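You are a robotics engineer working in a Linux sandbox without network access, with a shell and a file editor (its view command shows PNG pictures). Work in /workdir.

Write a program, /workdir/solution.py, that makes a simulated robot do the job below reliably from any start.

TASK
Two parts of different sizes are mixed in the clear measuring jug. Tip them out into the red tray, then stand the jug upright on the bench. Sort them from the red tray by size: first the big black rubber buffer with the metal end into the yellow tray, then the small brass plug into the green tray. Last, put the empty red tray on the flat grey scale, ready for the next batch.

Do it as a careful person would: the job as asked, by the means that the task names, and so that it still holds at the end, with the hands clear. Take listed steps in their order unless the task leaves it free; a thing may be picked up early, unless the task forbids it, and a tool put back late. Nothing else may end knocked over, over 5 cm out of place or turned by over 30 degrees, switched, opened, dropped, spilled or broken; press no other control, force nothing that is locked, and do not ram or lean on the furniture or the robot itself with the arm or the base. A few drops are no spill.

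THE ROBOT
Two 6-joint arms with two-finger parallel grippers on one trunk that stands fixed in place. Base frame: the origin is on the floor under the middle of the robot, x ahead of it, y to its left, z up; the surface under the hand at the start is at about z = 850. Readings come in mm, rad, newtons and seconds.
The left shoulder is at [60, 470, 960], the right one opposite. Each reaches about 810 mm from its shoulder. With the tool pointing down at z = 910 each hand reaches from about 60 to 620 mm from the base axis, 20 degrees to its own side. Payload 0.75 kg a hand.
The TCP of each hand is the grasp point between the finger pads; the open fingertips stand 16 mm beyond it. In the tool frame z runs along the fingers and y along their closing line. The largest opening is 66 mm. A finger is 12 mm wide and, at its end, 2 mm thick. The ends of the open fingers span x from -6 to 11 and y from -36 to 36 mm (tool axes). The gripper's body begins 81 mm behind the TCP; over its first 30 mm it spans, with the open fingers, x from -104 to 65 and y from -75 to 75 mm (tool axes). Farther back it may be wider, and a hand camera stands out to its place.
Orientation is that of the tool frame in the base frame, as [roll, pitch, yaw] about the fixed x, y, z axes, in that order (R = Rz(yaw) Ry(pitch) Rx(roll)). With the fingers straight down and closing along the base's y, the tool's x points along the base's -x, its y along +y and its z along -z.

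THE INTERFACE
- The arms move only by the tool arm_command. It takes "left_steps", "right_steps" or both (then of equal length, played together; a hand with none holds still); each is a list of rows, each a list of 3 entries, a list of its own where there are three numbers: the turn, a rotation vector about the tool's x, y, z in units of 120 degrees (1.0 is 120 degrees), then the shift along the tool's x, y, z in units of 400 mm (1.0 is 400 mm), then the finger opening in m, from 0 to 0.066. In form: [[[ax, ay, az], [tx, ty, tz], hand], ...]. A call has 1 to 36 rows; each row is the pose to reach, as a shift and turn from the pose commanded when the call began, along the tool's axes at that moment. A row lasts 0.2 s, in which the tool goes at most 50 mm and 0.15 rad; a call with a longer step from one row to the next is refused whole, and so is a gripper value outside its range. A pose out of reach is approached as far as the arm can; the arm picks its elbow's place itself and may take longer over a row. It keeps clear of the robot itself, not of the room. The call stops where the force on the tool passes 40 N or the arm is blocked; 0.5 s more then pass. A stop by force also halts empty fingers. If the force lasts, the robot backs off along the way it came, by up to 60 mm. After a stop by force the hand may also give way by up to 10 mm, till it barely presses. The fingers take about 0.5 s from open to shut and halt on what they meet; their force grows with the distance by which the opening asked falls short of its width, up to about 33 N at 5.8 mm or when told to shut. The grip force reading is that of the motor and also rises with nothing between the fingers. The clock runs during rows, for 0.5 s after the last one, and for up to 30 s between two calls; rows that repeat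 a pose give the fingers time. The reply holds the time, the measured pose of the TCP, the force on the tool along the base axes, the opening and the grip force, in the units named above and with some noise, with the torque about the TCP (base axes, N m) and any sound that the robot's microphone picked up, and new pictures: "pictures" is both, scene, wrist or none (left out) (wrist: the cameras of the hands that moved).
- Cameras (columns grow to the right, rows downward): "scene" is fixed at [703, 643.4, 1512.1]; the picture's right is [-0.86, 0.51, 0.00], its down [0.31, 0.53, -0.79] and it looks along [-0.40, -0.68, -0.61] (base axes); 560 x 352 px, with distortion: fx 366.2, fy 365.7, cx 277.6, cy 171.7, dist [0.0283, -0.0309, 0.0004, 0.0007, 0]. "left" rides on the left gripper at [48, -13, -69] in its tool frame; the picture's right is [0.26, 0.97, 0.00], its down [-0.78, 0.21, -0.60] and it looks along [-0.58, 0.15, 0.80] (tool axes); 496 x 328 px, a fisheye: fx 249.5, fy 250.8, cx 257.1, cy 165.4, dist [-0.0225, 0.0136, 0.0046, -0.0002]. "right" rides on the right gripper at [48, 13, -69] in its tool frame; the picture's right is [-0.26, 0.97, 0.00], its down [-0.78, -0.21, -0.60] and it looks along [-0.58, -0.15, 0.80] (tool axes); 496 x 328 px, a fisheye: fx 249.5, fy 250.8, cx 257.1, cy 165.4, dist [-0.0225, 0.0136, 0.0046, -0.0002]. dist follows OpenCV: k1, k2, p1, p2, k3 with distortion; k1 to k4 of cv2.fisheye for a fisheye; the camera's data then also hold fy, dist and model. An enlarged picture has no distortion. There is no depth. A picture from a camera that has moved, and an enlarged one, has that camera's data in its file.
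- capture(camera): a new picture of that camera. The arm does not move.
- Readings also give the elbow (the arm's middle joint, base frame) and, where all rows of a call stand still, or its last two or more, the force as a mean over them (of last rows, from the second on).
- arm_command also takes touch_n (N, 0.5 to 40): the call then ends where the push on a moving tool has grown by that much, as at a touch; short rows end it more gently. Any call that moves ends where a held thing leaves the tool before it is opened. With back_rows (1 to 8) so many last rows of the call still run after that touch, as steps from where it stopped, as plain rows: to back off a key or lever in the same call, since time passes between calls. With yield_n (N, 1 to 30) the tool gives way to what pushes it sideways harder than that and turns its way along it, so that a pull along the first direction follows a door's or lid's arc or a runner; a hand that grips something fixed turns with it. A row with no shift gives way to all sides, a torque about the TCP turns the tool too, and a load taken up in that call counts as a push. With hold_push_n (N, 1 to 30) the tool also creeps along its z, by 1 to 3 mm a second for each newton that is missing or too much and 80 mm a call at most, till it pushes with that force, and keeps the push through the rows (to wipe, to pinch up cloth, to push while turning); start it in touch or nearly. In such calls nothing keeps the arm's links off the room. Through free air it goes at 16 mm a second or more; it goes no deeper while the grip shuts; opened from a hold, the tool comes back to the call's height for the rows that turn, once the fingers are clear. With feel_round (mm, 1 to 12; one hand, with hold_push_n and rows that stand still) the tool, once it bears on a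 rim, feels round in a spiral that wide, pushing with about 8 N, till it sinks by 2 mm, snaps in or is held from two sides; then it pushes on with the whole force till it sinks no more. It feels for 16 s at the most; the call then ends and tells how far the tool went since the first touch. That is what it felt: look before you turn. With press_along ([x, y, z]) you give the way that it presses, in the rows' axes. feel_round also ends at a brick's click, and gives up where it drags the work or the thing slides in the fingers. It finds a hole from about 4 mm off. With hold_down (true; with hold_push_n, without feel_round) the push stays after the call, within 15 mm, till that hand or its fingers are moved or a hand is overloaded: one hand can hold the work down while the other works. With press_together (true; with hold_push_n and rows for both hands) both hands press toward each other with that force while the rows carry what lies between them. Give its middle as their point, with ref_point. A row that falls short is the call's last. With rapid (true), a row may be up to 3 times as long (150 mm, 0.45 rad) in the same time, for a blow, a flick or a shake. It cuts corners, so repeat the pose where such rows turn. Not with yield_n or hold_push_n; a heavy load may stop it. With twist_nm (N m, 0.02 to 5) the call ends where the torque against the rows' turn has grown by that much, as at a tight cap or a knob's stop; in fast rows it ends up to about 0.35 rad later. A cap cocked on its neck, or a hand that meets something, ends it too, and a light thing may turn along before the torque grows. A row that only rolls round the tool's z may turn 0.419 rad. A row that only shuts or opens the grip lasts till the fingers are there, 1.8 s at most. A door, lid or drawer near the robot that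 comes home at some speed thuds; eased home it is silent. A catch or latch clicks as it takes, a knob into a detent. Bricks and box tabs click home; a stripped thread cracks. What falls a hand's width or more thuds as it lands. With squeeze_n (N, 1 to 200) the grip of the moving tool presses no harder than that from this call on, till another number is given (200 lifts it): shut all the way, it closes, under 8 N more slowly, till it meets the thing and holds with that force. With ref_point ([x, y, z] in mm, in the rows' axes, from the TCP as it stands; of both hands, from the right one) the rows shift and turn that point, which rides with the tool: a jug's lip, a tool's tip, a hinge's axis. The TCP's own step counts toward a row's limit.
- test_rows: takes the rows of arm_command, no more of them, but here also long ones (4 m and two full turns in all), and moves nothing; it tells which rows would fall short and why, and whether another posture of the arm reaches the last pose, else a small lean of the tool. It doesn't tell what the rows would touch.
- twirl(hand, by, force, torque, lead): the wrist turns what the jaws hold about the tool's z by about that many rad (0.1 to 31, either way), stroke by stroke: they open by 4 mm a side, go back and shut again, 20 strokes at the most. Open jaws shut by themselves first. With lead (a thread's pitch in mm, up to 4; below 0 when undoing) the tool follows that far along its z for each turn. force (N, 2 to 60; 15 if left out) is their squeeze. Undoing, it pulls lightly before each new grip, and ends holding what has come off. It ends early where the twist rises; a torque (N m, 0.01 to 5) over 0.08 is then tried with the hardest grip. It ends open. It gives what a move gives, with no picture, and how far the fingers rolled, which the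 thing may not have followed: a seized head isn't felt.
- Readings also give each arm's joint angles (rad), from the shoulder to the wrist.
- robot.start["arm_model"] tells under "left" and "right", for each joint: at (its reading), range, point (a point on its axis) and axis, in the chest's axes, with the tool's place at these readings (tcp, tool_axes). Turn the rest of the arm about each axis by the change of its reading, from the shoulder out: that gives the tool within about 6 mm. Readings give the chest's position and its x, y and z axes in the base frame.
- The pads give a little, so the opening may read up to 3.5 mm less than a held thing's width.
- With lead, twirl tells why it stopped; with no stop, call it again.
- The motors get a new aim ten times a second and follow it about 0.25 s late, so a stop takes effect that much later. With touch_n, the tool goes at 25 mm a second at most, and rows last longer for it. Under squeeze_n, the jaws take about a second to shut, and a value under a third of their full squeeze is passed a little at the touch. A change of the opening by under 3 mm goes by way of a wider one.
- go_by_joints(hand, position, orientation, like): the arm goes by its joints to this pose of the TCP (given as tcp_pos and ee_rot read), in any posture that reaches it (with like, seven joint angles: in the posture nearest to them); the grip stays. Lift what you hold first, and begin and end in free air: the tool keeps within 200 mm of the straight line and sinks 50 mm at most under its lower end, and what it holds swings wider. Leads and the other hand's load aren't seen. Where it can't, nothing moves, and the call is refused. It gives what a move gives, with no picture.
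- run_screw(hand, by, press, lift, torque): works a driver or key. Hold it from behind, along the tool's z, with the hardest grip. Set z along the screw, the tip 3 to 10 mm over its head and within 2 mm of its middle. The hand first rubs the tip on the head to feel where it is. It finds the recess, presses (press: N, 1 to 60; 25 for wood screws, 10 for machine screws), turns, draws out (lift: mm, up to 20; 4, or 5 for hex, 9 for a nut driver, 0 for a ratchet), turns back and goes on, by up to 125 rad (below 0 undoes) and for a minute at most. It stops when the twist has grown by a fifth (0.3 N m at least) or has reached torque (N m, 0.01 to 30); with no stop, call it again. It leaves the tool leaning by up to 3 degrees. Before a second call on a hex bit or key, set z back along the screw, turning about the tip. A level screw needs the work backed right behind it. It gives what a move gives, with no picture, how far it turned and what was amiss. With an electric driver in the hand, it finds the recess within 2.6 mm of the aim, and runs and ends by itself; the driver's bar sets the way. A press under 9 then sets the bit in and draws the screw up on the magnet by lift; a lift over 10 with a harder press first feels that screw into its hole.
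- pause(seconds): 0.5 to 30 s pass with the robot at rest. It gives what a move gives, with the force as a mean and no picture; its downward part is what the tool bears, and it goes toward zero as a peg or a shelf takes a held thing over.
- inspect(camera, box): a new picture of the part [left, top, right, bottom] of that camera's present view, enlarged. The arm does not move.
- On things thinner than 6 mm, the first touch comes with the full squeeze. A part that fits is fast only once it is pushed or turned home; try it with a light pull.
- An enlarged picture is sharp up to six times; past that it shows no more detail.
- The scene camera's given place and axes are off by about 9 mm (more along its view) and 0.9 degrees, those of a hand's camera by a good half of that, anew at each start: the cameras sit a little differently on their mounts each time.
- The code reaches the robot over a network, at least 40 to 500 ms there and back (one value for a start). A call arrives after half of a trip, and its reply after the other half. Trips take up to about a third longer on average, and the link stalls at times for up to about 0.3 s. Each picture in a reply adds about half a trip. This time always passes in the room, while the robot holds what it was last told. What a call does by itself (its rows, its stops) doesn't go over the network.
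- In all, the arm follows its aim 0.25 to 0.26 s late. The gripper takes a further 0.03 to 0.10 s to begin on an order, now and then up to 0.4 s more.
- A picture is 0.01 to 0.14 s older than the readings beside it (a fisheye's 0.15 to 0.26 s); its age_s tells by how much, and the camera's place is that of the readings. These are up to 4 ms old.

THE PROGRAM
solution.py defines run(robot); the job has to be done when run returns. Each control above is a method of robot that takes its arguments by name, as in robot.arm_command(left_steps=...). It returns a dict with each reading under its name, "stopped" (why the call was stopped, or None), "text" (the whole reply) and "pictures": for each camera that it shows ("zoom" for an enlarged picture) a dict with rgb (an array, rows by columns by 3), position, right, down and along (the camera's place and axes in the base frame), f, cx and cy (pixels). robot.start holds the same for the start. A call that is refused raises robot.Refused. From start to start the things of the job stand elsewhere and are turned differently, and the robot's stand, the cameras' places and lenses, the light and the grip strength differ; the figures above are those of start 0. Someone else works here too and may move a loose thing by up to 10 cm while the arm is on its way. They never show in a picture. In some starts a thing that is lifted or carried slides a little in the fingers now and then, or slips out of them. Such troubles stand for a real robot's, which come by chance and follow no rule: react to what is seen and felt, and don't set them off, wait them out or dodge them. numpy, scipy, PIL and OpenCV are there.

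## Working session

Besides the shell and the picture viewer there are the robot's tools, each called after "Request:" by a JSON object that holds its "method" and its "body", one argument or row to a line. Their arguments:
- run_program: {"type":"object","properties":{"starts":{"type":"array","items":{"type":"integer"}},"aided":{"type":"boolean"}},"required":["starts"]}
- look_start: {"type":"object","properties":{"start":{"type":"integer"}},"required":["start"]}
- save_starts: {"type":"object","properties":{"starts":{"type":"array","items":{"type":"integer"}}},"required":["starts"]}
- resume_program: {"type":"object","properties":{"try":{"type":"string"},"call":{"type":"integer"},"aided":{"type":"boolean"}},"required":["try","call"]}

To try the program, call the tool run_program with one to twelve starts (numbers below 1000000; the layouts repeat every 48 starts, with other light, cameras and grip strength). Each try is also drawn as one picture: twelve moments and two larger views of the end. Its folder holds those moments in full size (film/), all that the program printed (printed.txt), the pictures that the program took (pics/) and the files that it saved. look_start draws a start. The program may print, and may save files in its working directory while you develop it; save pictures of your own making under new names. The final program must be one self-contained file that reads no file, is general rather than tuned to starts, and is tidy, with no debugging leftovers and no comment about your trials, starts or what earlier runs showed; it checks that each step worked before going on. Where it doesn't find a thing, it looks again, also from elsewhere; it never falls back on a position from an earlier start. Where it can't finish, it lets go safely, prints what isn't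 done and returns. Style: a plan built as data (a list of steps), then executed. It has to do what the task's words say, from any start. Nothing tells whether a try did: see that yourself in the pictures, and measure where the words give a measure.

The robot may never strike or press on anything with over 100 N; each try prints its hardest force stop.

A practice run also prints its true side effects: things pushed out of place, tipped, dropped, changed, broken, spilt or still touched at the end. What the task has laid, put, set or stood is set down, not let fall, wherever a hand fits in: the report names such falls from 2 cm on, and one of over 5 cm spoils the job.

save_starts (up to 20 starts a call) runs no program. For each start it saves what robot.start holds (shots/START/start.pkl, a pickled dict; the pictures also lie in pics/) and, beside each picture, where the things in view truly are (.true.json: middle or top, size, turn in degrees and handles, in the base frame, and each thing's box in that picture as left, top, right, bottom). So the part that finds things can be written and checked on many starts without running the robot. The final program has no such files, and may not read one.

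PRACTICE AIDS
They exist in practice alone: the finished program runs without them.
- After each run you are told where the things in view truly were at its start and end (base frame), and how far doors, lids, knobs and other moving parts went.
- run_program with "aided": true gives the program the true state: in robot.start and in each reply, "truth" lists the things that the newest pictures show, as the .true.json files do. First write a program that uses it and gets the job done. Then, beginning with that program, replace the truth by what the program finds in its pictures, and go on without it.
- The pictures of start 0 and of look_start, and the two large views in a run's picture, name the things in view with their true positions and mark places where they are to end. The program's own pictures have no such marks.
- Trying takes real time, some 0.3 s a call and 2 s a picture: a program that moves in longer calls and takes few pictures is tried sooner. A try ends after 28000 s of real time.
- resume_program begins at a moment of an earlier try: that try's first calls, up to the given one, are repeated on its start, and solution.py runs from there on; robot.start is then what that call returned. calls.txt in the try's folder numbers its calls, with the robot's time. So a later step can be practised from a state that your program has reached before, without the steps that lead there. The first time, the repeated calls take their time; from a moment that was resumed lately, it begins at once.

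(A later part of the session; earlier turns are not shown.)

```bash
cd /workdir; cat src/j_job.py
```

```text
# ---------------------------------------------------------------- the job

LOOKOUTS = [np.array([x, y, BENCH]) for x, y in ((350, 200), (400, -200), (470, 0), (330, 380), (330, -380))]
HANDLE_GAP = 36.0


def lookouts(expected):
    """Points to search around: where a thing is expected, then the rest of the bench from there outwards."""
    expected = np.r_[expected[:2], BENCH]
    return [expected] + sorted((point for point in LOOKOUTS if norm(point - expected) > 60),
                               key=lambda point: norm(point - expected))


class Job(Cell):
    """The steps of the job. Each checks its own result, raises Trouble if it is wrong, and can be begun again."""

    def __init__(self, robot):
        super().__init__(robot)
        self.jug_spots, self.just_tipped = [], False
        self.parts, self.found_in, self.tried = {}, {}, []

    def get_bearings(self):
        survey = self.survey
        for point in [None, *LOOKOUTS]:
            if point is not None:
                self.look_at(point, 420)
            for hand in sorted(set(SIDE) - survey.known):
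                survey.learn_mount(survey.view(hand, self.robot.capture(camera=hand)["pictures"][hand], self.reading))
            for camera in ("scene", *SIDE):
                self.look(camera)
            if survey.known >= {*SIDE, *Survey.TRAYS}:
                return
        raise Trouble("the trays or the fingers cannot be made out")

    def find_tray(self, name, hand=None):
        """A close view of a tray."""
        for point in lookouts(self.trays[name][:3, 3]):
            expected = self.trays[name][:3, 3]
            view = self.look_at(point, 270 if norm(point - expected) < 60 else 420, hand)
            if name in self.survey.seen:
                middle = self.trays[name][:3, 3]
                return view if norm(middle - point) < 60 else self.look_at(middle, 270, hand)
        raise Trouble(f"the {name} tray is not to be seen")

    # ---- the jug

    def measure_jug(self, place):
        """A view across its handle that shows the jug standing near a place, or None. Its pose is noted."""
        for _ in range(3):
            self.jug, yaw = standing(place), place[2]
            view = self.look_at(carry(self.jug, (-30, 0, 60)), 300, like=leaning(yaw - np.pi / 2, 0.6)[:, 2])
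            support, place = fit_jug(self.enlarge(view, carry(self.jug, np.vstack([JUG_BODY, ring(105, 130)]))), place)
            if support < 0.45:
                break
            if support > 0.5 and abs(wrap(place[2] - yaw)) < 0.5:
                self.jug = standing(place)
                return view
        return None

    def find_jug(self):
        """Find the standing jug, and bare places near it where it could be stood."""
        for point in lookouts(LOOKOUTS[0] if self.jug is None else self.jug[:3, 3]):
            view = self.look_at(point, 420)
            support, place = spot_jug(view, point, 230)
            if support > 0.4 and (close := self.measure_jug(place)):
                self.jug_spots = bare_spots([view, close, self.look("scene")], self.jug) + [place_of(self.jug)]
                return
        raise Trouble("the jug is not to be seen standing")

    def jug_room(self, jug):
        """How far a jug's foot keeps from the nearest tray."""
        return -max(depth_in(tray, jug[:2, 3]) for tray in self.trays.values()) - 55

    def jug_in_place(self, arm):
        """Whether the hand that is poised at the jug's handle sees it there; small errors are put right."""
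        support, place = refit_jug(self.look(arm.hand), place_of(self.jug), (3e-4, 3e-3, 5))
        if support > 0.3:
            self.jug = standing(place)
        return support > 0.3

    def take_jug(self, tray):
        """Lift the jug by its handle, with a hold that allows tipping it into a tray."""
        holds = [(plan_pour(hand, self.jug, self.trays[tray], inv(handle_grip(side)))[0], hand, side)
                 for hand, side in itertools.product(SIDE, (1, -1))
                 if min(ease(hand, backed(self.jug @ handle_grip(side), by)) for by in (0, 70)) > 0.05]
        if not holds or max(holds)[0] < -0.5:
            raise Trouble("no hand can take the jug and tip it")
        _, hand, side = max(holds)
        arm, grip = self.use(hand), handle_grip(side)
        arm.travel(shifted(backed(self.jug @ grip, 85), 80 * UP))
        arm.line(backed(self.jug @ grip, 70), 15)
        if not self.jug_in_place(arm):
            raise Trouble("the jug is no longer where it was")
        arm.close_in(self.jug @ grip, HANDLE_GAP, 3, 14)
        arm.take("jug", self.jug, JUG_POINTS)
        self.jug = None
        arm.line(aloft(arm.aim @ arm.load.held) @ inv(arm.load.held), 12)
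        return arm

    def jug_spot(self, arm):
        """The pose in which to stand the carried jug: easy to reach, and far from the trays, most of all the red one."""
        def merit(jug):
            tool = jug @ inv(arm.load.held)
            slack = min(ease(arm.hand, pose) for pose in (tool, backed(tool, 70), shifted(tool, 70 * UP)))
            if slack < 0.05 or self.jug_room(jug) < 5:
                return -9
            gaps = [min(apart(jug, self.trays[name]), 130) for name in ("red", *self.trays)]
            return min(slack, 0.25) + sum(gaps) / 500

        return max((standing(spot + (0, 0, turned)) for spot in self.jug_spots for turned in (0, 0.2, 0.4)), key=merit)

    def carry_jug(self, arm, jug):
        arm.follow(jug_way(arm.aim @ arm.load.held, jug, arm.load.held))

    def watch(self, tray):
        """The pose of a tray that may have been nudged."""
        self.survey.loosen(tray, 15)
        self.look("scene")
        return self.trays[tray]

    def tip_jug(self, arm, tray):
        """Tip the carried jug slowly over a tray, keeping its lip over the tray, and tilt it back."""
        held, pose = arm.load.held, self.trays[tray]
        for _ in range(3):
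            merit, *way = plan_pour(arm.hand, arm.aim @ held, pose, held)
            if merit < -0.5:
                raise Trouble(f"the jug cannot be tipped over the {tray} tray")
            self.carry_jug(arm, tipped(pose, *way, SAFE_TILT))
            planned, pose = pose, self.watch(tray)
            if norm(pose[:3, 3] - planned[:3, 3]) < 20:
                break
        arm.follow([tipped(pose, *way, tilt) @ inv(held) for tilt in np.linspace(SAFE_TILT, LEVEL_TILT, 15)])
        for tilt in np.linspace(LEVEL_TILT, FULL_TILT, 7)[1:]:
            arm.follow(between(arm.aim, tipped(self.watch(tray), *way, tilt) @ inv(held), 4, 0.01))
        self.just_tipped, pose = True, self.watch(tray)
        poses = [aloft(tipped(pose, *way, tilt)) @ inv(held) for tilt in np.linspace(FULL_TILT, SAFE_TILT, 15)]
        arm.follow(between(arm.aim, poses[0], 4) + poses[:1] * 3 + poses)

    def set_jug_down(self, arm):
        """Stand the carried jug aside and draw the hand away. Returns whether the jug is seen standing there."""
        jug = self.jug_spot(arm)
        self.carry_jug(arm, aloft(jug))
        arm.put_down(jug @ inv(arm.load.held), HANDLE_GAP)
        self.jug = jug
        arm.line(backed(arm.aim, 15))
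        stands = self.jug_in_place(arm)
        arm.line(arm.within_reach(shifted(backed(arm.aim, 15), 80 * UP)))
        return stands

    def make_room(self, place):
        """Stand the jug farther off if it is near a place."""
        if norm(self.jug[:2, 3] - place[:2]) < 260:
            self.find_jug()
            if not self.set_jug_down(self.take_jug("red")):
                raise Trouble("the jug is not seen standing where it was put")

    def stand_jug(self):
        if not ("jug" in self.carried and self.set_jug_down(self.carried["jug"])):
            self.find_jug()
        if self.jug_room(self.jug) < -5:
            self.make_room(self.jug[:2, 3])

    def empty_jug(self, tray):
        """Tip the jug out over a tray, stand it on the bench, and see that the parts have left it."""
        if not self.just_tipped:
            self.find_jug()
            self.tip_jug(self.take_jug(tray), tray)
        self.stand_jug()
        self.just_tipped, self.parts = False, dict.fromkeys(PARTS, self.trays[tray])
        for name in PARTS:
            self.find_part(name)
            if norm(self.parts[name][:2, 3] - self.jug[:2, 3]) < 45:
                raise Trouble(f"the {name} is still in the jug")

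    # ---- the parts

    def see_part(self, name, view, middle, reach):
        """An enlarged view of a part that shows within reach of a middle, or None. Its pose and its tray are noted."""
        places = [place for place in spot_part([view], self.trays, name, middle, reach)
                  if floor_at(self.trays, place) > BENCH or place[0] > STAND and self.leeway(place[None]) > -90]
        for place in places[:3]:
            close = self.enlarge(view, np.r_[place, TRAY_FLOOR + 15] + ring(90, 0))
            pose, quality = fit_part([close], self.trays, name, place)
            if quality > 0.53:
                self.parts[name] = pose
                self.found_in[name] = next((tray for tray, at in self.trays.items() if depth_in(at, pose[:2, 3]) > 0), None)
                return close
        return None

    def find_part(self, name, hand=None):
        """Find a part, in and around the trays nearest to where it was and then all over. Returns a close view of it."""
        last = self.parts[name][:2, 3]
        for tray in sorted(self.trays, key=lambda tray: -depth_in(self.trays[tray], last)):
            if close := self.see_part(name, self.find_tray(tray, hand), self.trays[tray][:3, 3], 220):
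                return close
        for point in lookouts(last):
            if close := self.see_part(name, self.look_at(point, 330, hand, unlike=-UP), point, 220):
                return close
        raise Trouble(f"the {name} is not to be seen")

    def measure_part(self, name, view):
        """The pose of a found part and of any part beside it, with the help of a view from another side."""
        middle, before = self.parts[name][:3, 3], self.trays
        wide = self.look_at(middle, 270, view.camera, unlike=unit(middle - view.pose[:3, 3]))
        if (tray := self.found_in[name]) is not None:
            change = self.trays[tray] @ inv(before[tray])
            middle, view.pose = carry(change, middle), change @ view.pose
        views, poses = [view, self.enlarge(wide, middle + ring(80, 0))], {}
        for part in PARTS:
            for place in spot_part(views, self.trays, part, middle, 25 if part == name else 75)[:1]:
                pose, quality = fit_part(views, self.trays, part, place)
                if quality > 0.48:
                    poses[part] = pose
        if name not in poses:
            raise Trouble(f"the {name} is no longer where it was")
        return poses.pop(name), poses

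    def reach_for(self, name, pose, others, favoured):
        """Poise a hand over a part, a favoured one if it has a good grasp. Returns the pose seen from there and the grasp."""
        for _ in range(3):
            if (grasp := plan_grasp(self, name, pose, others, favoured)) is None:
                self.make_room(pose[:2, 3])
                break
            arm = self.use(grasp.hand)
            arm.travel(backed(grasp.pose, HOVER))
            view = self.enlarge(self.look(arm.hand), pose[:3, 3] + ring(50, 0))
            seen, quality = fit_part([view], self.trays, name, pose[:3, 3], pose)
            if quality < 0.5:
                raise Trouble(f"the {name} is no longer where it was")
            pose, others = seen, {other: shifted(at, seen[:3, 3] - pose[:3, 3]) for other, at in others.items()}
            if (grasp := plan_grasp(self, name, pose, others, near=arm)) is not None:
                return pose, grasp
        raise Trouble(f"the fingers cannot get at the {name}")

    def take_part(self, name, pose, grasp):
        """Lift a part with the hand that is poised over it."""
        arm = self.arms[grasp.hand]
        for tray in self.trays:
            if depth_in(self.trays[tray], pose[:2, 3]) > -30:
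                self.survey.loosen(tray, 3)
        self.tried.append((name, grasp.pose))
        arm.line(backed(grasp.pose, HOVER), 10)
        arm.close_in(grasp.pose, grasp.gap, max(grasp.width - 11, 3), grasp.width + 8)
        arm.take(name, pose, PART_POINTS[name])
        self.found_in[name] = None
        arm.line(shifted(arm.aim, 45 * UP), 8)
        return arm

    def leave_part(self, arm, tray, others):
        """Set the carried part down in a tray and look at it there. False if the hand cannot reach that."""
        name, held, gap = arm.load.name, arm.load.held, min(arm.opening + 16, OPEN)
        for _ in range(4):
            planned = self.trays[tray]
            goal = plan_release(self, arm, name, held, gap, planned, others)
            if goal is None:
                return False
            arm.travel(shifted(goal, 45 * UP))
            self.look(arm.hand)
            if tray not in self.survey.seen:
                self.look("scene")
            change = self.trays[tray] @ inv(planned)
            if norm(carry(change, goal[:3, 3]) - goal[:3, 3]) < 12:
                arm.put_down(change @ goal, gap)
                self.parts[name] = change @ goal @ held
                self.see_part(name, self.look(arm.hand), self.parts[name][:3, 3], 70)
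                return True
        raise Trouble(f"the {tray} tray does not stay in one place")

    def bring(self, name, tray):
        """Move a part into a tray; a hand that can take it but not reach there moves it to an open place first."""
        for _ in range(4):
            if self.found_in.get(name) == tray:
                return
            able = [hand for hand in sorted(SIDE, key=lambda hand: norm(shoulder(hand) - self.trays[tray][:3, 3]))
                    if plan_release(self, self.arms[hand], name, frame(position=(3, 0, 8)), 50, self.trays[tray], {}) is not None]
            view = self.find_part(name, able[0] if able else None)
            if self.found_in[name] != tray:
                pose, others = self.measure_part(name, view)
                arm = self.take_part(name, *self.reach_for(name, pose, others, able))
                if not any(self.leave_part(arm, target, others) for target in (tray, "red")):
                    raise Trouble(f"the {arm.hand} hand cannot reach the {tray} tray")
        if self.found_in.get(name) != tray:
            raise Trouble(f"the {name} has not arrived in the {tray} tray")

    # ---- the scale

    def see_scale(self, view, least):
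        """Whether a view shows the scale where it is thought to be; small errors are put right."""
        support, place = refit_scale(view, place_of(self.scale), 0)
        if support > least:
            self.scale = standing(place, SCALE_TOP)
        return support > least

    def find_scale(self):
        for point in lookouts(LOOKOUTS[1] if self.scale is None else self.scale[:3, 3]):
            view = self.look_at(point, 400)
            view.blind([carry(pose, TRAY_CORNERS) for pose in self.trays.values()])
            support, place = spot_scale(view, point, 230, self.scale)
            if support > 0.45:
                self.scale = standing(place, SCALE_TOP)
                view = self.enlarge(view, carry(self.scale, SCALE_LINES[0]))
                view.blind([carry(pose, TRAY_CORNERS) for pose in self.trays.values()])
                if self.see_scale(view, 0.55) and face_support(view, self.scale) > 0.42:
                    return
        raise Trouble("the scale is not to be seen")

    def level_at(self, place):
        """The height of what is under a place: the scale or the bench."""
        over = self.scale is not None and (abs(carry(inv(self.scale), np.r_[place[:2], 0])[:2]) < 85).all()
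        return SCALE_TOP if over else BENCH

    def weighed(self, name):
        """Whether a tray was just seen on the middle of the scale, clear of its button."""
        pose = inv(self.scale) @ self.trays[name]
        return name in self.survey.seen and norm(pose[:3, 3]) < 15 and depth_in(pose, SCALE_BUTTON) < -16

    def take_tray(self, name):
        """Lift a tray by one wall. Returns the arm and the right angles by which the tray will stand on the scale."""
        self.find_tray(name)
        if (move := plan_tray_move(self, name)) is None:
            self.make_room(self.trays[name][:2, 3])
            raise Trouble(f"no hand can bring the {name} tray to the scale")
        hand, grip, quarters = move
        arm, planned = self.use(hand), self.trays[name]
        arm.travel(backed(planned @ grip, HOVER))
        self.look(hand)
        if name not in self.survey.seen or norm((self.trays[name] @ grip - planned @ grip)[:3, 3]) > 15:
            raise Trouble(f"the {name} tray is no longer where it was")
        self.survey.loosen(name, 3)
        arm.close_in(self.trays[name] @ grip, WALL_GAP, 0.8, 6)
        arm.take(name, self.trays[name], tray_solid())
        arm.line(shifted(arm.aim, 45 * UP), 8)
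        return arm, quarters

    def put_on_scale(self, name):
        self.find_scale()
        self.survey.heights[name] = self.level_at(self.trays[name][:2, 3])
        if self.weighed(name):
            return
        arm, quarters = self.take_tray(name)
        arm.travel(shifted(on_scale(self.scale, quarters) @ inv(arm.load.held), 35 * UP))
        if not self.see_scale(self.look(arm.hand), 0.5):
            raise Trouble("the scale is no longer where it was")
        goal = on_scale(self.scale, quarters)
        arm.put_down(goal @ inv(arm.load.held), WALL_GAP + 4)
        self.survey.put(name, goal)
        view = self.look_at(goal[:3, 3], 300, arm.hand)
        view.blind([carry(self.trays[name], TRAY_CORNERS)])
        if not (self.see_scale(view, 0.35) and face_support(view, self.scale) > 0.42 and self.weighed(name)):
            raise Trouble(f"the {name} tray is not seen on the middle of the scale")

    # ---- getting clear

    def let_go(self, lost=False):
        """Put back what is still held, note where what was lost should be, and draw the hands up."""
        for name, arm in self.carried.items():
            if not lost:
                try:
                    if name == "jug":
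                        self.set_jug_down(arm)
                    else:
                        arm.put_down(arm.load.home, min(arm.opening + 12, OPEN))
                    continue
                except Slipped:
                    pass
            pose, arm.load = arm.pose @ arm.load.held, None
            if name == "jug":
                self.jug = standing(place_of(pose))
            elif name in PARTS:
                self.parts[name] = pose
            else:
                self.survey.put(name, standing(place_of(pose), self.level_at(pose[:2, 3])))
        for arm in self.arms.values():
            if arm.gap < OPEN or self.headroom(carry(arm.pose, fingers(OPEN))) < 0:
                arm.grip(max(arm.gap, min(arm.opening + 10, OPEN)), 2)
                arm.withdraw()
                arm.line(arm.within_reach(shifted(arm.aim, 60 * UP)))

    def stand_clear(self):
        for arm in self.arms.values():
            arm.park()


Step = namedtuple("Step", "words action arguments")
PLAN = [Step("find the trays", Job.get_bearings, ()),
        Step("tip the parts into the red tray and stand the jug upright", Job.empty_jug, ("red",)),
        Step("have the buffer in the red tray", Job.bring, ("buffer", "red")),
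        Step("have the plug in the red tray", Job.bring, ("plug", "red")),
        Step("put the buffer into the yellow tray", Job.bring, ("buffer", "yellow")),
        Step("put the plug into the green tray", Job.bring, ("plug", "green")),
        Step("put the red tray on the scale", Job.put_on_scale, ("red",)),
        Step("take the hands clear", Job.stand_clear, ())]
TRIES = 7


def attempt(job, action, *arguments):
    """Do something; returns what went wrong, or None."""
    try:
        action(job, *arguments)
    except (Trouble, job.robot.Refused) as trouble:
        return trouble
    return None


def run(robot):
    job = Job(robot)
    for number, step in enumerate(PLAN):
        for _ in range(TRIES):
            if (trouble := attempt(job, step.action, *step.arguments)) is None:
                break
            print(f"Could not {step.words}: {trouble}.")
            if attempt(job, Job.let_go, isinstance(trouble, Slipped)):
                attempt(job, Job.let_go)
        else:
            if not job.carried:
                attempt(job, Job.stand_clear)
            print("Not done:", "; ".join(left.words for left in PLAN[number:]) + ".")
            return
    print("Done.")
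```

View /workdir/runs/018_start2079/film.png

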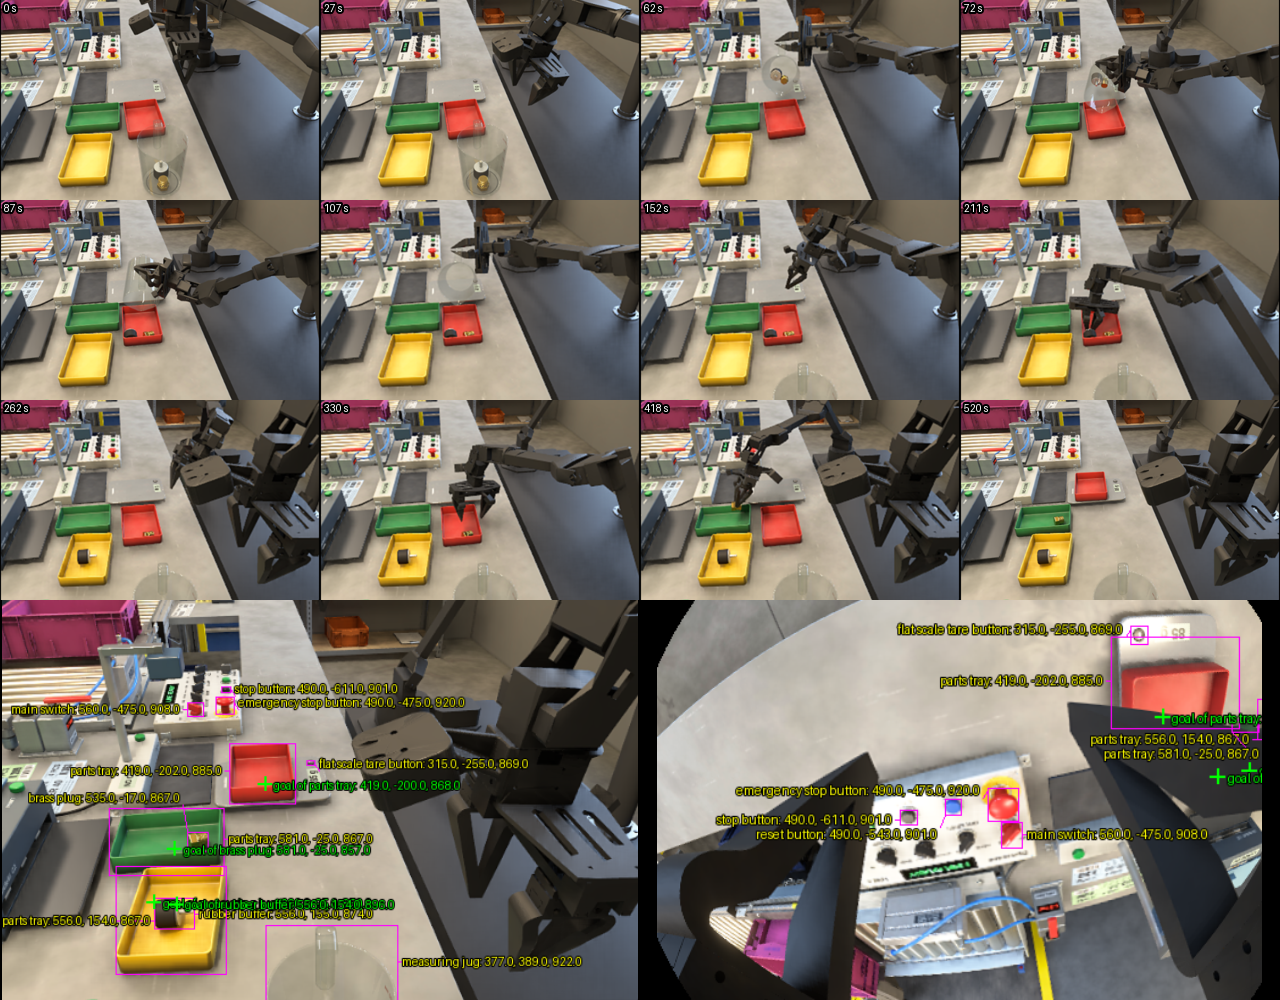

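```bash
cd /workdir; cat dev/sh.py | head -50; cat dev/hook.py; ls runs/018_start2079/pics | head -80
```

```text
"""sh.py run tag... [-c cols] [-w W]: kept views with overlays"""
from lib import *
a=sys.argv[1:]; cols,W=3,520
if '-c' in a: i=a.index('-c'); cols=int(a[i+1]); del a[i:i+2]
if '-w' in a: i=a.index('-w'); W=int(a[i+1]); del a[i:i+2]
ims=[]
def dots(im,v,P,c):
    P=P[(P-v.pose[:3,3])@v.pose[:3,2]>5]
    for q in v.project(P).clip(-1e4,1e4): cv2.circle(im,tuple((q*8).astype(int)),8,c,-1,cv2.LINE_AA,3)
for t in a:
    if t[0] in '0123456789':
        K={k['tag']:k for k in pickle.load(open(f'/workdir/runs/{t}/log.pkl','rb'))[2]}; V=kept(t); run=t; continue
    v,k=V[t],K[t]; im=bgr(v)
    for n,T in {**k['trays'],**{n:p for n,p in k['loads'].items() if n in k['trays']}}.items(): dots(im,v,carry(T,tray_solid()[1::2]),(255,255,255))
    if k['scale'] is not None: dots(im,v,carry(k['scale'],SCALE_LINES[0][::2]),(255,0,255))
    J=k['loads'].get('jug',k['jug'])
    if J is not None: dots(im,v,carry(J,jug_lines(carry(inv(J),v.pose[:3,3]))[0][::2]),(255,0,255))
    for n,p in k['loads'].items():
        if n in PARTS: dots(im,v,carry(p,PART_POINTS[n]),(255,255,0))
    cv2.putText(im,run[4:]+' '+t,(5,18),0,0.6,(0,255,255),2); ims.append(im)
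mont(ims,'m.png',cols,W)

# ---- dev hook
import pickle as _pk, time as _time, traceback as _tb
LOG=[]; NOTES=[]; KEPT=[]; SPY=[]; JL=[]
def _fmt(x):
    if isinstance(x,np.ndarray) and x.shape==(4,4): return '<%s tilt%.0f yaw%.0f>'%(_fmt(x[:3,3]),np.degrees(np.arccos(np.clip(x[2,2],-1,1))),np.degrees(place_of(x)[2]))
    if isinstance(x,np.ndarray): return np.array2string(x,precision=1,suppress_small=True,max_line_width=200) if x.size<10 else 'arr'
    if isinstance(x,(float,np.floating)): return f'{x:.2f}'
    if isinstance(x,(tuple,list)): return '('+' '.join(map(_fmt,x))+')'
    if isinstance(x,Arm): return x.hand
    if isinstance(x,View): return 'view'
    return str(x)
def note(*a): NOTES.append(f"[{len(LOG)-1}] "+' '.join(map(_fmt,a)))
def keep(tag,v):
    S=SPY[1].survey
    KEPT.append(dict(tag=tag,camera=v.camera,picture=v.picture,pose=v.pose.copy(),arms=v.arms,gaps=v.gaps,mount=v.mount,call=len(LOG)-1,truth=SPY[0].truth,trays={n:S.tray(n) for n in S.TRAYS},extra=dict(grey=v.grey),
        jug=SPY[1].jug,scale=SPY[1].scale,loads={n:a.pose@a.load.held for n,a in SPY[1].carried.items()},tools={h:a.pose for h,a in SPY[1].arms.items()}))
_ci=Cell.__init__
def _c(self,robot): _ci(self,robot); SPY[:]=[robot,self]
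Cell.__init__=_c
class Spy:
    def __init__(s,r): s._r=r; s.start=r.start; s.Refused=r.Refused; s.truth=r.start.get('truth'); LOG.append(('start',{},r.start))
    def __getattr__(s,n):
        f=getattr(s._r,n)
        def g(**kw):
            r=f(**kw); LOG.append((n,kw,r))
            if r.get('truth'): s.truth=r['truth']
            if r.get('stopped'): note('STOPPED',r['stopped'])
            if 'sound' in r['text'] or 'heard' in r['text']: note('SOUND',[l for l in r['text'].split('\n') if 'sound' in l or 'heard' in l])
            return r
        return g
def _wrap(owner,name,show):
    f=getattr(owner,name) if owner else globals()[name]
    def g(*a,**k):
        try: r=f(*a,**k)
        except Trouble as t:
            if not hasattr(t,'_n'): t._n=1; note('TROUBLE in',name,t)
            raise
        s=show(r,*a,**k)
        if s is not None: note(name,*s)
        return r
    setattr(owner,name,g) if owner else globals().__setitem__(name,g)
def _look(v,c,cam):
    keep(f'w{len(LOG)-1}',v); S=c.survey
    return (cam,''.join(n[0] for n in sorted(S.seen)),'MOVED %s'%S.moved if S.moved else '','red',S.state[S.SLOTS['red']]*[1,1,57.3])
_wrap(Cell,'look',_look); _wrap(Cell,'enlarge',lambda v,*a:keep(f'z{len(LOG)-1}',v))
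for _n in ('spot_jug','spot_scale','plan_tray_move'): _wrap(None,_n,lambda r,*a,**k:(r,))
_wrap(None,'fit_part',lambda r,v,t,n,*a:(n,len(v),*r))
_wrap(None,'plan_grasp',lambda r,c,n,*a,**k:(n,r))
_rj,_rs=refit_jug,refit_scale
def _top(): 
    import sys; return sys._getframe(3).f_code.co_name
_wrap(None,'refit_jug',lambda r,*a:r if _top()=='jug_in_place' else None)
_wrap(None,'fit_jug',lambda r,*a:r if _top()=='measure_jug' else None)
_wrap(None,'refit_scale',lambda r,*a:r if _top()=='see_scale' else None)
_wrap(Arm,'close_in',lambda r,a,p,*g:(a.hand,"err",(inv(p)@a.pose)[:3,3],'gap',a.opening))
_wrap(Arm,'put_down',lambda r,a,p,g:(a.hand,p))
_wrap(None,'bare_spots',lambda r,v,j:(len(r),max([p[1]-j[1,3] for p in r],default=0)))
_wrap(Job,'let_go',lambda r,*a:())
def _f(r,self,poses,touching=False):
    JL.append(dict(h=self.hand,call=len(LOG)-1,touch=touching,wanted=self.wanted.copy(),way=self.way.copy(),bias=self.bias.copy(),q=read_joints(self.cell.reading,self.hand),err=self.pose[:3,3]-self.aim[:3,3],aim=self.aim,load=self.load and self.load.name,gap=self.opening))
    if touching: return (self.hand,'touch err',self.pose[:3,3]-self.aim[:3,3])
_wrap(Arm,'follow',_f)
_att=attempt
def attempt(job,action,*a):
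    note('==',action.__name__,*a); r=_att(job,action,*a)
    if r: note('FAILED',r)
    return r
_run=run
def run(robot):
    t0=_time.process_time()
    try: _run(Spy(robot))
    except Exception: note(_tb.format_exc()); print('CRASH')
    note('cpu',_time.process_time()-t0)
    for _,_,r in LOG[1:]: r.pop('pictures',None)
    _pk.dump((LOG,JL,KEPT),open('log.pkl','wb')); open('notes.txt','w').write('\n'.join(NOTES)+'\n')
000_left.json
000_left.png
000_right.json
000_right.png
000_scene.json
000_scene.png
001_left.json
001_left.png
002_right.json
002_right.png
003_scene.json
003_scene.png
004_left.json
004_left.png
005_right.json
005_right.png
009_left.json
009_left.png
012_left.json
012_left.png
013_zoom.json
013_zoom.png
014_scene.json
014_scene.png
019_left.json
019_left.png
031_scene.json
031_scene.png
034_scene.json
034_scene.png
036_scene.json
036_scene.png
038_scene.json
038_scene.png
040_scene.json
040_scene.png
043_scene.json
043_scene.png
046_scene.json
046_scene.png
048_scene.json
048_scene.png
061_left.json
061_left.png
065_left.json
065_left.png
066_zoom.json
066_zoom.png
069_left.json
069_left.png
070_zoom.json
070_zoom.png
073_left.json
073_left.png
074_zoom.json
074_zoom.png
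077_left.json
077_left.png
078_zoom.json
078_zoom.png
081_left.json
081_left.png
082_zoom.json
082_zoom.png
094_left.json
094_left.png
095_scene.json
095_scene.png
103_left.json
103_left.png
104_zoom.json
104_zoom.png
108_right.json
108_right.png
109_zoom.json
109_zoom.png
112_right.json
112_right.png
113_zoom.json
113_zoom.png
```

```bash
cd /workdir; cat src/a_geom.py src/b_view.py
```

```text
"""Tip two parts out of a jug, sort them into trays and put the emptied tray on the scale.

The trays and the fingers, whose shapes are known, serve as calibration targets: every
picture refines the arms' joint offsets, the cameras' mounts and the trays' places together.
Lengths are in mm, angles in rad, poses are 4 x 4 matrices in the base frame.
"""
import itertools
from collections import namedtuple
from functools import cached_property

import cv2
import numpy as np
from scipy.ndimage import binary_fill_holes, map_coordinates
from scipy.spatial import ConvexHull
from scipy.spatial.transform import Rotation

BENCH = 850.0
STAND, NEAR = 200.0, 400.0   # the x where the robot's own stand ends, and where the air kept free for it ends
UP = np.array([0.0, 0.0, 1.0])
inv, norm, rad = np.linalg.inv, np.linalg.norm, np.radians


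class Trouble(Exception):
    """A step did not work out."""


# ---------------------------------------------------------------- geometry

def turn(vector):
    return cv2.Rodrigues(np.array(vector, float))[0]


def turn_y(angle):
    c, s = np.cos(angle), np.sin(angle)
    return np.array([[c, 0, s], [0, 1, 0], [-s, 0, c]])


def turn_z(angle):
    c, s = np.cos(angle), np.sin(angle)
    return np.array([[c, -s, 0], [s, c, 0], [0, 0, 1]])


def turn_vector(rotation):
    return Rotation.from_matrix(rotation).as_rotvec()


def frame(rotation=np.eye(3), position=(0, 0, 0)):
    pose = np.eye(4)
    pose[:3, :3], pose[:3, 3] = rotation, position
    return pose


def nudge(six):
    """The pose of a small shift and rotation vector."""
    return frame(turn(six[3:6]), six[:3])


def shifted(pose, by):
    return frame(position=by) @ pose


def standing(place, height=BENCH):
    """The pose of an upright thing at (x, y, yaw)."""
    return frame(turn_z(place[2]), (place[0], place[1], height))


def place_of(pose):
    return np.array([pose[0, 3], pose[1, 3], np.arctan2(pose[1, 0], pose[0, 0])])


def carry(pose, points):
    return np.asarray(points, float) @ pose[:3, :3].T + pose[:3, 3]


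def unit(vectors):
    return vectors / (norm(vectors, axis=-1, keepdims=True) + 1e-12)


def wrap(angle, period=2 * np.pi):
    return (angle + period / 2) % period - period / 2


def ring(radius, z, count=24):
    angles = np.arange(count) * 2 * np.pi / count
    return np.c_[radius * np.cos(angles), radius * np.sin(angles), np.full(count, float(z))]


def leaning(heading, lean, roll=0.0):
    """Tool axes that lean from straight down towards a heading, rolled about the fingers."""
    return turn_z(heading) @ turn_y(np.pi - lean) @ turn_z(roll)


def between(start, end, step, swing=0.1):
    """Evenly spaced poses on the straight way from start to end, without the start."""
    spin, shift = turn_vector(start[:3, :3].T @ end[:3, :3]), end[:3, 3] - start[:3, 3]
    count = int(np.ceil(max(norm(shift) / step, norm(spin) / swing, 1e-6)))
    return [frame(start[:3, :3] @ turn(spin * k / count), start[:3, 3] + shift * k / count)
            for k in range(1, count + 1)]


def beyond(*excesses):
    """The signed distance from a solid, given how far points lie beyond each of its square-set faces."""
    excess = np.stack(np.broadcast_arrays(*excesses))
    return norm(excess.clip(0), axis=0) + excess.max(0).clip(max=0)


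def jacobian(function, at, steps):
    value = function(at)
    return value, np.stack([(function(at + step) - value) / norm(step) for step in np.diag(steps)], axis=1)


def climb(score, at, steps, halvings=3):
    """Go uphill by ever smaller steps along each axis. Returns the score and the place reached."""
    at, best = np.array(at, float), score(np.array(at, float))
    moves = [sign * step for step in np.diag(steps) if step.any() for sign in (1, -1)]
    for size in 0.5 ** np.arange(halvings + 1):
        for _ in range(12):
            before = best
            for move in moves:
                value = score(at + size * move)
                if value > best:
                    at, best = at + size * move, value
            if best == before:
                break
    return best, at


# ---------------------------------------------------------------- the arms' kinematics

SIDE = {"left": 1, "right": -1}
OTHER = {"left": "right", "right": "left"}
UPPER_ARM, FOREARM, HAND = np.array([60.0, 0, 300.0]), 300.0, 200.0
JOINT_LOW = np.array([-3.054, -1.815, 0.035, -3.054, -1.833, -3.054])
JOINT_HIGH = np.array([3.054, 1.222, 3.107, 3.054, 2.199, 3.054])


def shoulder(hand):
    return np.array([60.0, 470.0 * SIDE[hand], 960.0])


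def skeleton(hand, q):
    """The tool's pose and the places of the elbow and the wrist at joint angles q."""
    sense = -SIDE[hand]
    upper = turn_z(sense * q[0]) @ turn_y(q[1])
    fore = upper @ turn_y(q[2])
    axes = fore @ turn_z(sense * q[3]) @ turn_y(q[4]) @ turn_z(sense * q[5])
    elbow = shoulder(hand) + upper @ UPPER_ARM
    wrist = elbow + FOREARM * fore[:, 2]
    return frame(axes, wrist + HAND * axes[:, 2]), elbow, wrist


def forward(hand, q):
    return skeleton(hand, q)[0]


def inverse(hand, pose):
    """Joint angles (elbow up, wrist bent forward) for a tool pose; None where out of reach."""
    sense, upper = -SIDE[hand], norm(UPPER_ARM)
    wrist = pose[:3, 3] - HAND * pose[:3, 2] - shoulder(hand)
    cosine = (wrist @ wrist - upper ** 2 - FOREARM ** 2) / (2 * upper * FOREARM)
    if abs(cosine) > 1:
        return None
    bend, crank = np.arccos(cosine), np.arctan2(UPPER_ARM[0], UPPER_ARM[2])
    waist = np.arctan2(wrist[1], wrist[0])
    pitch = (np.arctan2(norm(wrist[:2]), wrist[2]) - crank
             - np.arctan2(FOREARM * np.sin(bend), upper + FOREARM * cosine))
    rest = (turn_z(waist) @ turn_y(pitch + bend + crank)).T @ pose[:3, :3]
    q = np.array([sense * waist, pitch, bend + crank, sense * np.arctan2(rest[1, 2], rest[0, 2]),
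                  np.arccos(np.clip(rest[2, 2], -1, 1)), sense * np.arctan2(rest[2, 1], -rest[2, 0])])
    return q if np.all((q >= JOINT_LOW) & (q <= JOINT_HIGH)) else None


def ease(hand, pose):
    """How far (rad) a pose is from joint stops, a stretched elbow and a straight wrist."""
    q = inverse(hand, pose)
    if q is None:
        return -1.0
    return min((q - JOINT_LOW).min(), (JOINT_HIGH - q).min(), (q[2] - 0.5) / 2, q[4] - 0.25)


def read_pose(reading, hand):
    return frame(Rotation.from_euler("xyz", reading[hand + "_ee_rot"]).as_matrix(), reading[hand + "_tcp_pos"])


def read_joints(reading, hand):
    return np.array(reading[hand + "_joint angles"])[[0, 1, 3, 4, 5, 6]]


# ---------------------------------------------------------------- the hand's shape

OPEN, FINGER_TIP = 66.0, 15.5
PAD = np.array([3.0, 0.0, 0.0])
HAND_BODY = np.array([*itertools.product(np.linspace(-104, 65, 6), np.linspace(-75, 75, 5), (-81, -130)),
                      *itertools.product((30, 68), (-33, 33), (-62,))])


def arm_points(hand, q):
    """Points on the forearm, the gripper's body and its camera."""
    tool, elbow, wrist = skeleton(hand, q)
    spine = np.vstack([np.linspace(elbow, wrist, 6), carry(tool, (0, 0, -160))])
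    return np.vstack([carry(tool, HAND_BODY), *(spine + 45 * way for way in (*ring(1, 0, 6), -UP))])


def finger_section(back, gap):
    """Least x, greatest x, inner y, outer y and z of a finger, so far back from its tip."""
    return -1.5 - 0.33 * back, 8.3 + 0.21 * back, gap / 2, gap / 2 + 1.2 + 0.39 * back, FINGER_TIP - back


def finger_corners(gap, side, backs):
    return np.array([(x, side * y, z) for x0, x1, y0, y1, z in (finger_section(b, gap) for b in backs)
                     for x in (x0, x1) for y in (y0, y1)])


def fingers(gap):
    return np.vstack([finger_corners(gap, side, (0, 20, 40, 60)) for side in (1, -1)])


def finger_outline(gap):
    """Points, directions and outward normals of the open fingers' outline in their camera."""
    rows = []
    for side in (1, -1):
        for back in np.linspace(3, 22, 8):
            _, x, _, y, z = finger_section(back, gap)
            rows.append([(x, side * y, z), (0.21, side * 0.39, -1), (1, 0, 0)])
        for x in np.linspace(0.5, 6.3, 6):
            rows.append([(x, side * gap / 2, FINGER_TIP), (1, 0, 0), (0, 0, 1)])
        for back in np.linspace(3, 35, 8):
            x, _, y, _, z = finger_section(back, gap)
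            rows.append([(x, side * (y + 0.08 * back), z), (-0.33, side * 0.08, -1), (-1, 0, 0)])
    return np.array(rows, float).transpose(1, 0, 2)


# ---------------------------------------------------------------- pictures

BENCH_GRID = np.array(list(itertools.product(range(260, 620, 6), range(-400, 460, 6), [BENCH])))


def sample(image, pixels, outside=np.nan):
    return map_coordinates(image, [pixels[..., 1], pixels[..., 0]], order=1, cval=outside)


def blur(image, sigma):
    return cv2.GaussianBlur(image.astype(np.float32), (0, 0), sigma)


def fill_hull(image, pixels, value=1):
    hull = cv2.convexHull(np.clip(pixels * 8, -1e5, 1e5).astype(np.int32))
    cv2.fillConvexPoly(image, hull, value, shift=3)


def edge_field(rgb, valid, size=1.0):
    """Faint and strong edges alike, as complex numbers of length up to 1 at twice their normal's angle."""
    valid = cv2.erode(valid, np.ones((2 * round(3 * size) + 1,) * 2, np.uint8)) > 0.99
    by_row, by_column = np.gradient(blur(np.log(rgb + 30.0), 0.9 * size), axis=(0, 1))
    slope = by_column + 1j * by_row
    power = (abs(slope) ** 2).sum(2) * valid
    noise = np.median(power[valid]) if valid.any() else 0
    field = (slope ** 2).sum(2) * valid / (blur(power, 3 * size) + 2 * noise + 1e-7)
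    field = sum(part * (blur(image, 2 * size) - 0.7 * blur(image, 8 * size)) for part, image in ((1, field.real), (1j, field.imag)))
    return (field / np.maximum(abs(field), 0.4)).astype(np.complex64)


def camera_pose(picture):
    u, _, v = np.linalg.svd(np.c_[picture["right"], picture["down"], picture["along"]])
    return frame(u @ v, picture["position"])


class View:
    """A picture with the arm's readings at that time; `pose` is the camera's best known pose."""

    def __init__(self, camera, picture, reading, mounts):
        self.camera, self.picture, self.rgb = camera, picture, picture["rgb"]
        self.given = self.pose = camera_pose(picture)
        self.focal = picture["f"]
        self.arms = {hand: read_joints(reading, hand) for hand in SIDE}
        self.gaps = {hand: reading[hand + "_finger_gap"] for hand in SIDE}
        self.mount = mounts.get(camera)

    def project(self, points, pose=None):
        pose, lens = self.pose if pose is None else pose, self.picture
        local = (np.asarray(points, float) - pose[:3, 3]) @ pose[:3, :3]
        x, y, z = local[..., 0], local[..., 1], local[..., 2]
        if lens.get("model") == "fisheye":
            radius = np.hypot(x, y) + 1e-9
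            angle = np.arctan2(radius, z)
            scale = angle * np.polyval([*lens["dist"][3::-1], 1], np.minimum(angle, 1.5) ** 2) / radius
            x, y = x * scale, y * scale
        else:
            x, y = x / np.maximum(z, 1), y / np.maximum(z, 1)
            if "dist" in lens:
                k1, k2, p1, p2, k3 = lens["dist"]
                r2 = np.minimum(x * x + y * y, 1.5)
                gain = np.polyval([k3, k2, k1, 1], r2)
                x, y = (x * gain + 2 * p1 * x * y + p2 * (r2 + 2 * x * x),
                        y * gain + 2 * p2 * x * y + p1 * (r2 + 2 * y * y))
        return np.stack([x * lens["f"] + lens["cx"], y * lens.get("fy", lens["f"]) + lens["cy"]], axis=-1)

    def outline(self, points, along, outward, pose=None):
        """Pixels of outline points and the outward normals there."""
        pixels = self.project(points, pose)
        normals = unit(self.project(points + 0.3 * along, pose) - pixels)[..., ::-1] * [1, -1]
        side = ((self.project(points + 0.3 * outward, pose) - pixels) * normals).sum(-1, keepdims=True)
        return pixels, np.where(side < 0, -normals, normals)

    def plan(self, image, corner, shape, cell, height, outside=0.0):
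        """The image laid onto a level plane: rows run along x and columns along y."""
        x, y = np.mgrid[:shape[0], :shape[1]] * cell
        pixels = self.project(np.stack([x + corner[0], y + corner[1], np.full(shape, height)], axis=-1))
        return cv2.remap(image.astype(np.float32), pixels.astype(np.float32), None, cv2.INTER_LINEAR,
                         borderValue=outside)

    def mask(self, *solids):
        """1 where any of these convex solids, each given by its points, appears."""
        image = np.zeros(self.rgb.shape[:2], np.uint8)
        for points in solids:
            ahead = unit(points - self.pose[:3, 3]) @ self.pose[:3, 2] > 0.2
            if ahead.sum() > 2:
                fill_hull(image, self.project(points[ahead]))
        return image.astype(np.float32)

    @cached_property
    def plain(self):
        """1 where neither the robot nor a blind is in the way."""
        return self.clear

    def blind(self, solids):
        self.plain = self.clear * (1 - self.mask(*solids))

    @cached_property
    def clear(self):
        """1 where neither the robot nor the rim of the lens hides the room."""
        hidden = np.zeros(self.rgb.shape[:2], np.uint8)
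        if self.mount is None:
            for hand, q in self.arms.items():
                tool, elbow, wrist = skeleton(hand, q)
                jaws = [finger_corners(self.gaps[hand], side, (0, 70)) for side in (1, -1)]
                body = np.array(list(itertools.product((-100, 40), (-60, 60), (-81, -130))))
                ball = np.array(list(itertools.product((-25, 25), repeat=3)))
                links = [np.vstack([a + ball, b + ball]) for a, b in
                         ((shoulder(hand), elbow), (elbow, wrist), (wrist, carry(tool, (0, 0, -100))))]
                for solid in links + [carry(tool, points) for points in jaws + [body]]:
                    if ((solid - self.pose[:3, 3]) @ self.pose[:3, 2]).min() > 20:
                        fill_hull(hidden, self.project(solid))
        else:
            gap = self.gaps[self.camera]
            for side in (1, -1):
                knuckle = itertools.product((-25, 27), (side * (gap / 2 + 3), side * (gap / 2 + 32)), (-30, -70))
                for solid in (finger_corners(gap, side, np.linspace(0, 70, 15)), np.array(list(knuckle))):
                    fill_hull(hidden, self.project(solid, self.mount))
            if self.picture.get("model") == "fisheye":
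                row, column = np.indices(hidden.shape)
                hidden[np.hypot(column - self.picture["cx"], row - self.picture["cy"]) > 1.1 * self.focal] = 1
            margin = 2 * int(0.012 * self.focal) + 1
            hidden = cv2.dilate(hidden, np.ones((margin, margin), np.uint8))
        return 1 - hidden.astype(np.float32)

    @cached_property
    def grey(self):
        """The bench's colour: the median of what is bright and dull where the bench should be."""
        pixels = self.project(BENCH_GRID)
        rgb = np.stack([sample(channel * self.clear, pixels, 0) for channel in np.moveaxis(self.rgb, 2, 0)], axis=1)
        total = rgb.sum(1)
        dull = (total > 200) & (rgb.max(1) < 250) & (np.ptp(rgb, axis=1) < 0.11 * total)
        return np.median(rgb[dull], axis=0) if dull.sum() > 20 else np.full(3, 140, np.float32)

    @cached_property
    def colour(self):
        """The picture without its colour cast."""
        return self.rgb * (self.grey.mean() / self.grey)

    @cached_property
    def brightness(self):
        return blur(np.log(self.rgb.mean(2) + 30), 0.8)

    @cached_property
    def paints(self):
        """For each tray colour: how strong it is, and where it is."""
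        red, green, blue = np.moveaxis(self.colour, 2, 0)
        total = red + green + blue + 40
        strength = {"red": red - (green + blue) / 2, "green": green - (red + blue) / 2,
                    "yellow": (red + green) / 2 - blue}
        where = {"red": (red - np.maximum(green, blue) > 0.12 * total) & (green - blue < 0.45 * (red - blue)),
                 "green": (green - red > 0.07 * total) & (green - blue > 0.02 * total),
                 "yellow": (np.minimum(red, green) - blue > 0.10 * total) & (green > 0.6 * red) & (red > 0.9 * green)}
        patch = np.ones((2 * int(min(0.02 * self.focal, 8)) + 1,) * 2, np.uint8)
        whole = {name: cv2.morphologyEx(cv2.medianBlur(where[name].astype(np.uint8), 3), cv2.MORPH_CLOSE, patch)
                 for name in where}
        return {name: (blur(strength[name], 0.7), binary_fill_holes(whole[name]).astype(np.float32)) for name in where}

    @cached_property
    def materials(self):
        """For each material of the parts: from -1 where it is not, by 0 where unsure, to 1 where it is."""
        red, green, blue = np.moveaxis(blur(self.colour, 0.8), 2, 0)
        total = red + green + blue + 40
        light = (total - 40) / self.grey.sum()
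        brass = (((np.minimum(red, green) - blue) / total - 0.08) / 0.02).clip(-1, 1)
        shine = binary_fill_holes(brass > 0) & (light > 1.0)
        brass, glare = np.where(shine, 1, brass), shine * (-brass).clip(0) * self.clear
        dull = ((0.1 - abs(red - green) / total) / 0.03).clip(-1, 1)
        dark = ((0.68 - light) / 0.1).clip(-1, 1)
        free = self.clear * (1 - brass.clip(0))
        rubber, metal = np.minimum(dull, dark) * free, np.minimum(dull, 0.5 - 0.5 * dark) * free
        black = np.minimum(dull, ((0.36 - light) / 0.08).clip(-1, 1)) * free
        return {"brass": (brass + 0.7 * rubber.clip(0)).clip(-1, 1) * self.clear, "rubber": rubber,
                "black": black, "metal": metal, "mirror": metal.clip(0) + 0.5 * rubber.clip(0) - 0.8 * black.clip(0),
                "glint": 0.5 * ((light - 1.2) / 0.1).clip(0, 1) * free, "glare": 0.5 * glare}

    @cached_property
    def edges(self):
        return edge_field(self.rgb, self.clear, max(1.0, self.focal / 330))

    def support(self, points, along):
        """For points of a line, how well an edge runs along it (up to 1), and whether they are in view."""
        pixels = self.project(points)
        way = (self.project(points + 0.3 * along) - pixels) @ [1, 1j]
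        return -(sample(self.edges, pixels, 0) * np.conj(way / abs(way)) ** 2).real, sample(self.plain, pixels, 0)

    def snap(self, image, pixels, normals, reach, least, region=None):
        """Find the steepest fall of the image along each normal, within reach pixels.

        With a region, the fall has to lead out of it. Returns which were found, and where.
        """
        steps = np.arange(-np.ceil(reach) - 3, np.ceil(reach) + 3.1, 0.5)
        line = pixels[:, None] + steps[:, None] * normals[:, None]
        values = sample(image, line)
        fall = np.nan_to_num(values[:, 5:-7] - values[:, 7:-5])
        allowed = np.ones_like(fall, bool)
        if region is not None:
            inside, free = sample(region, line), sample(self.plain, line)
            allowed = (inside[:, :-12] > 0.5) & (inside[:, 12:] < 0.5) & (free[:, 6:-6] > 0.9)
        rows, best = np.arange(len(pixels)), np.where(allowed, fall, 0).argmax(1)
        middle = np.clip(best, 1, fall.shape[1] - 2)
        before, peak, after = (fall[rows, middle + k] for k in (-1, 0, 1))
        found = (best == middle) & (peak > least) & (peak >= np.maximum(before, after))
        offset = steps[6:-6][middle] + 0.25 * (before - after) / np.minimum(before - 2 * peak + after, -1e-6)
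        return found, pixels + offset[:, None] * normals


def box_around(view, points, margin=0.0):
    """The square of a camera's picture that holds the points, as far as the picture goes."""
    height, width = view.rgb.shape[:2]
    pixels = np.clip(view.project(points), 0, [width, height])
    low, high = pixels.min(0) - margin, pixels.max(0) + margin
    half = np.maximum((high - low) / 2, 20)
    middle = (low + high) / 2
    return [int(v) for v in np.clip(np.r_[middle - half, middle + half], 0, [width - 1, height - 1] * 2)]
```

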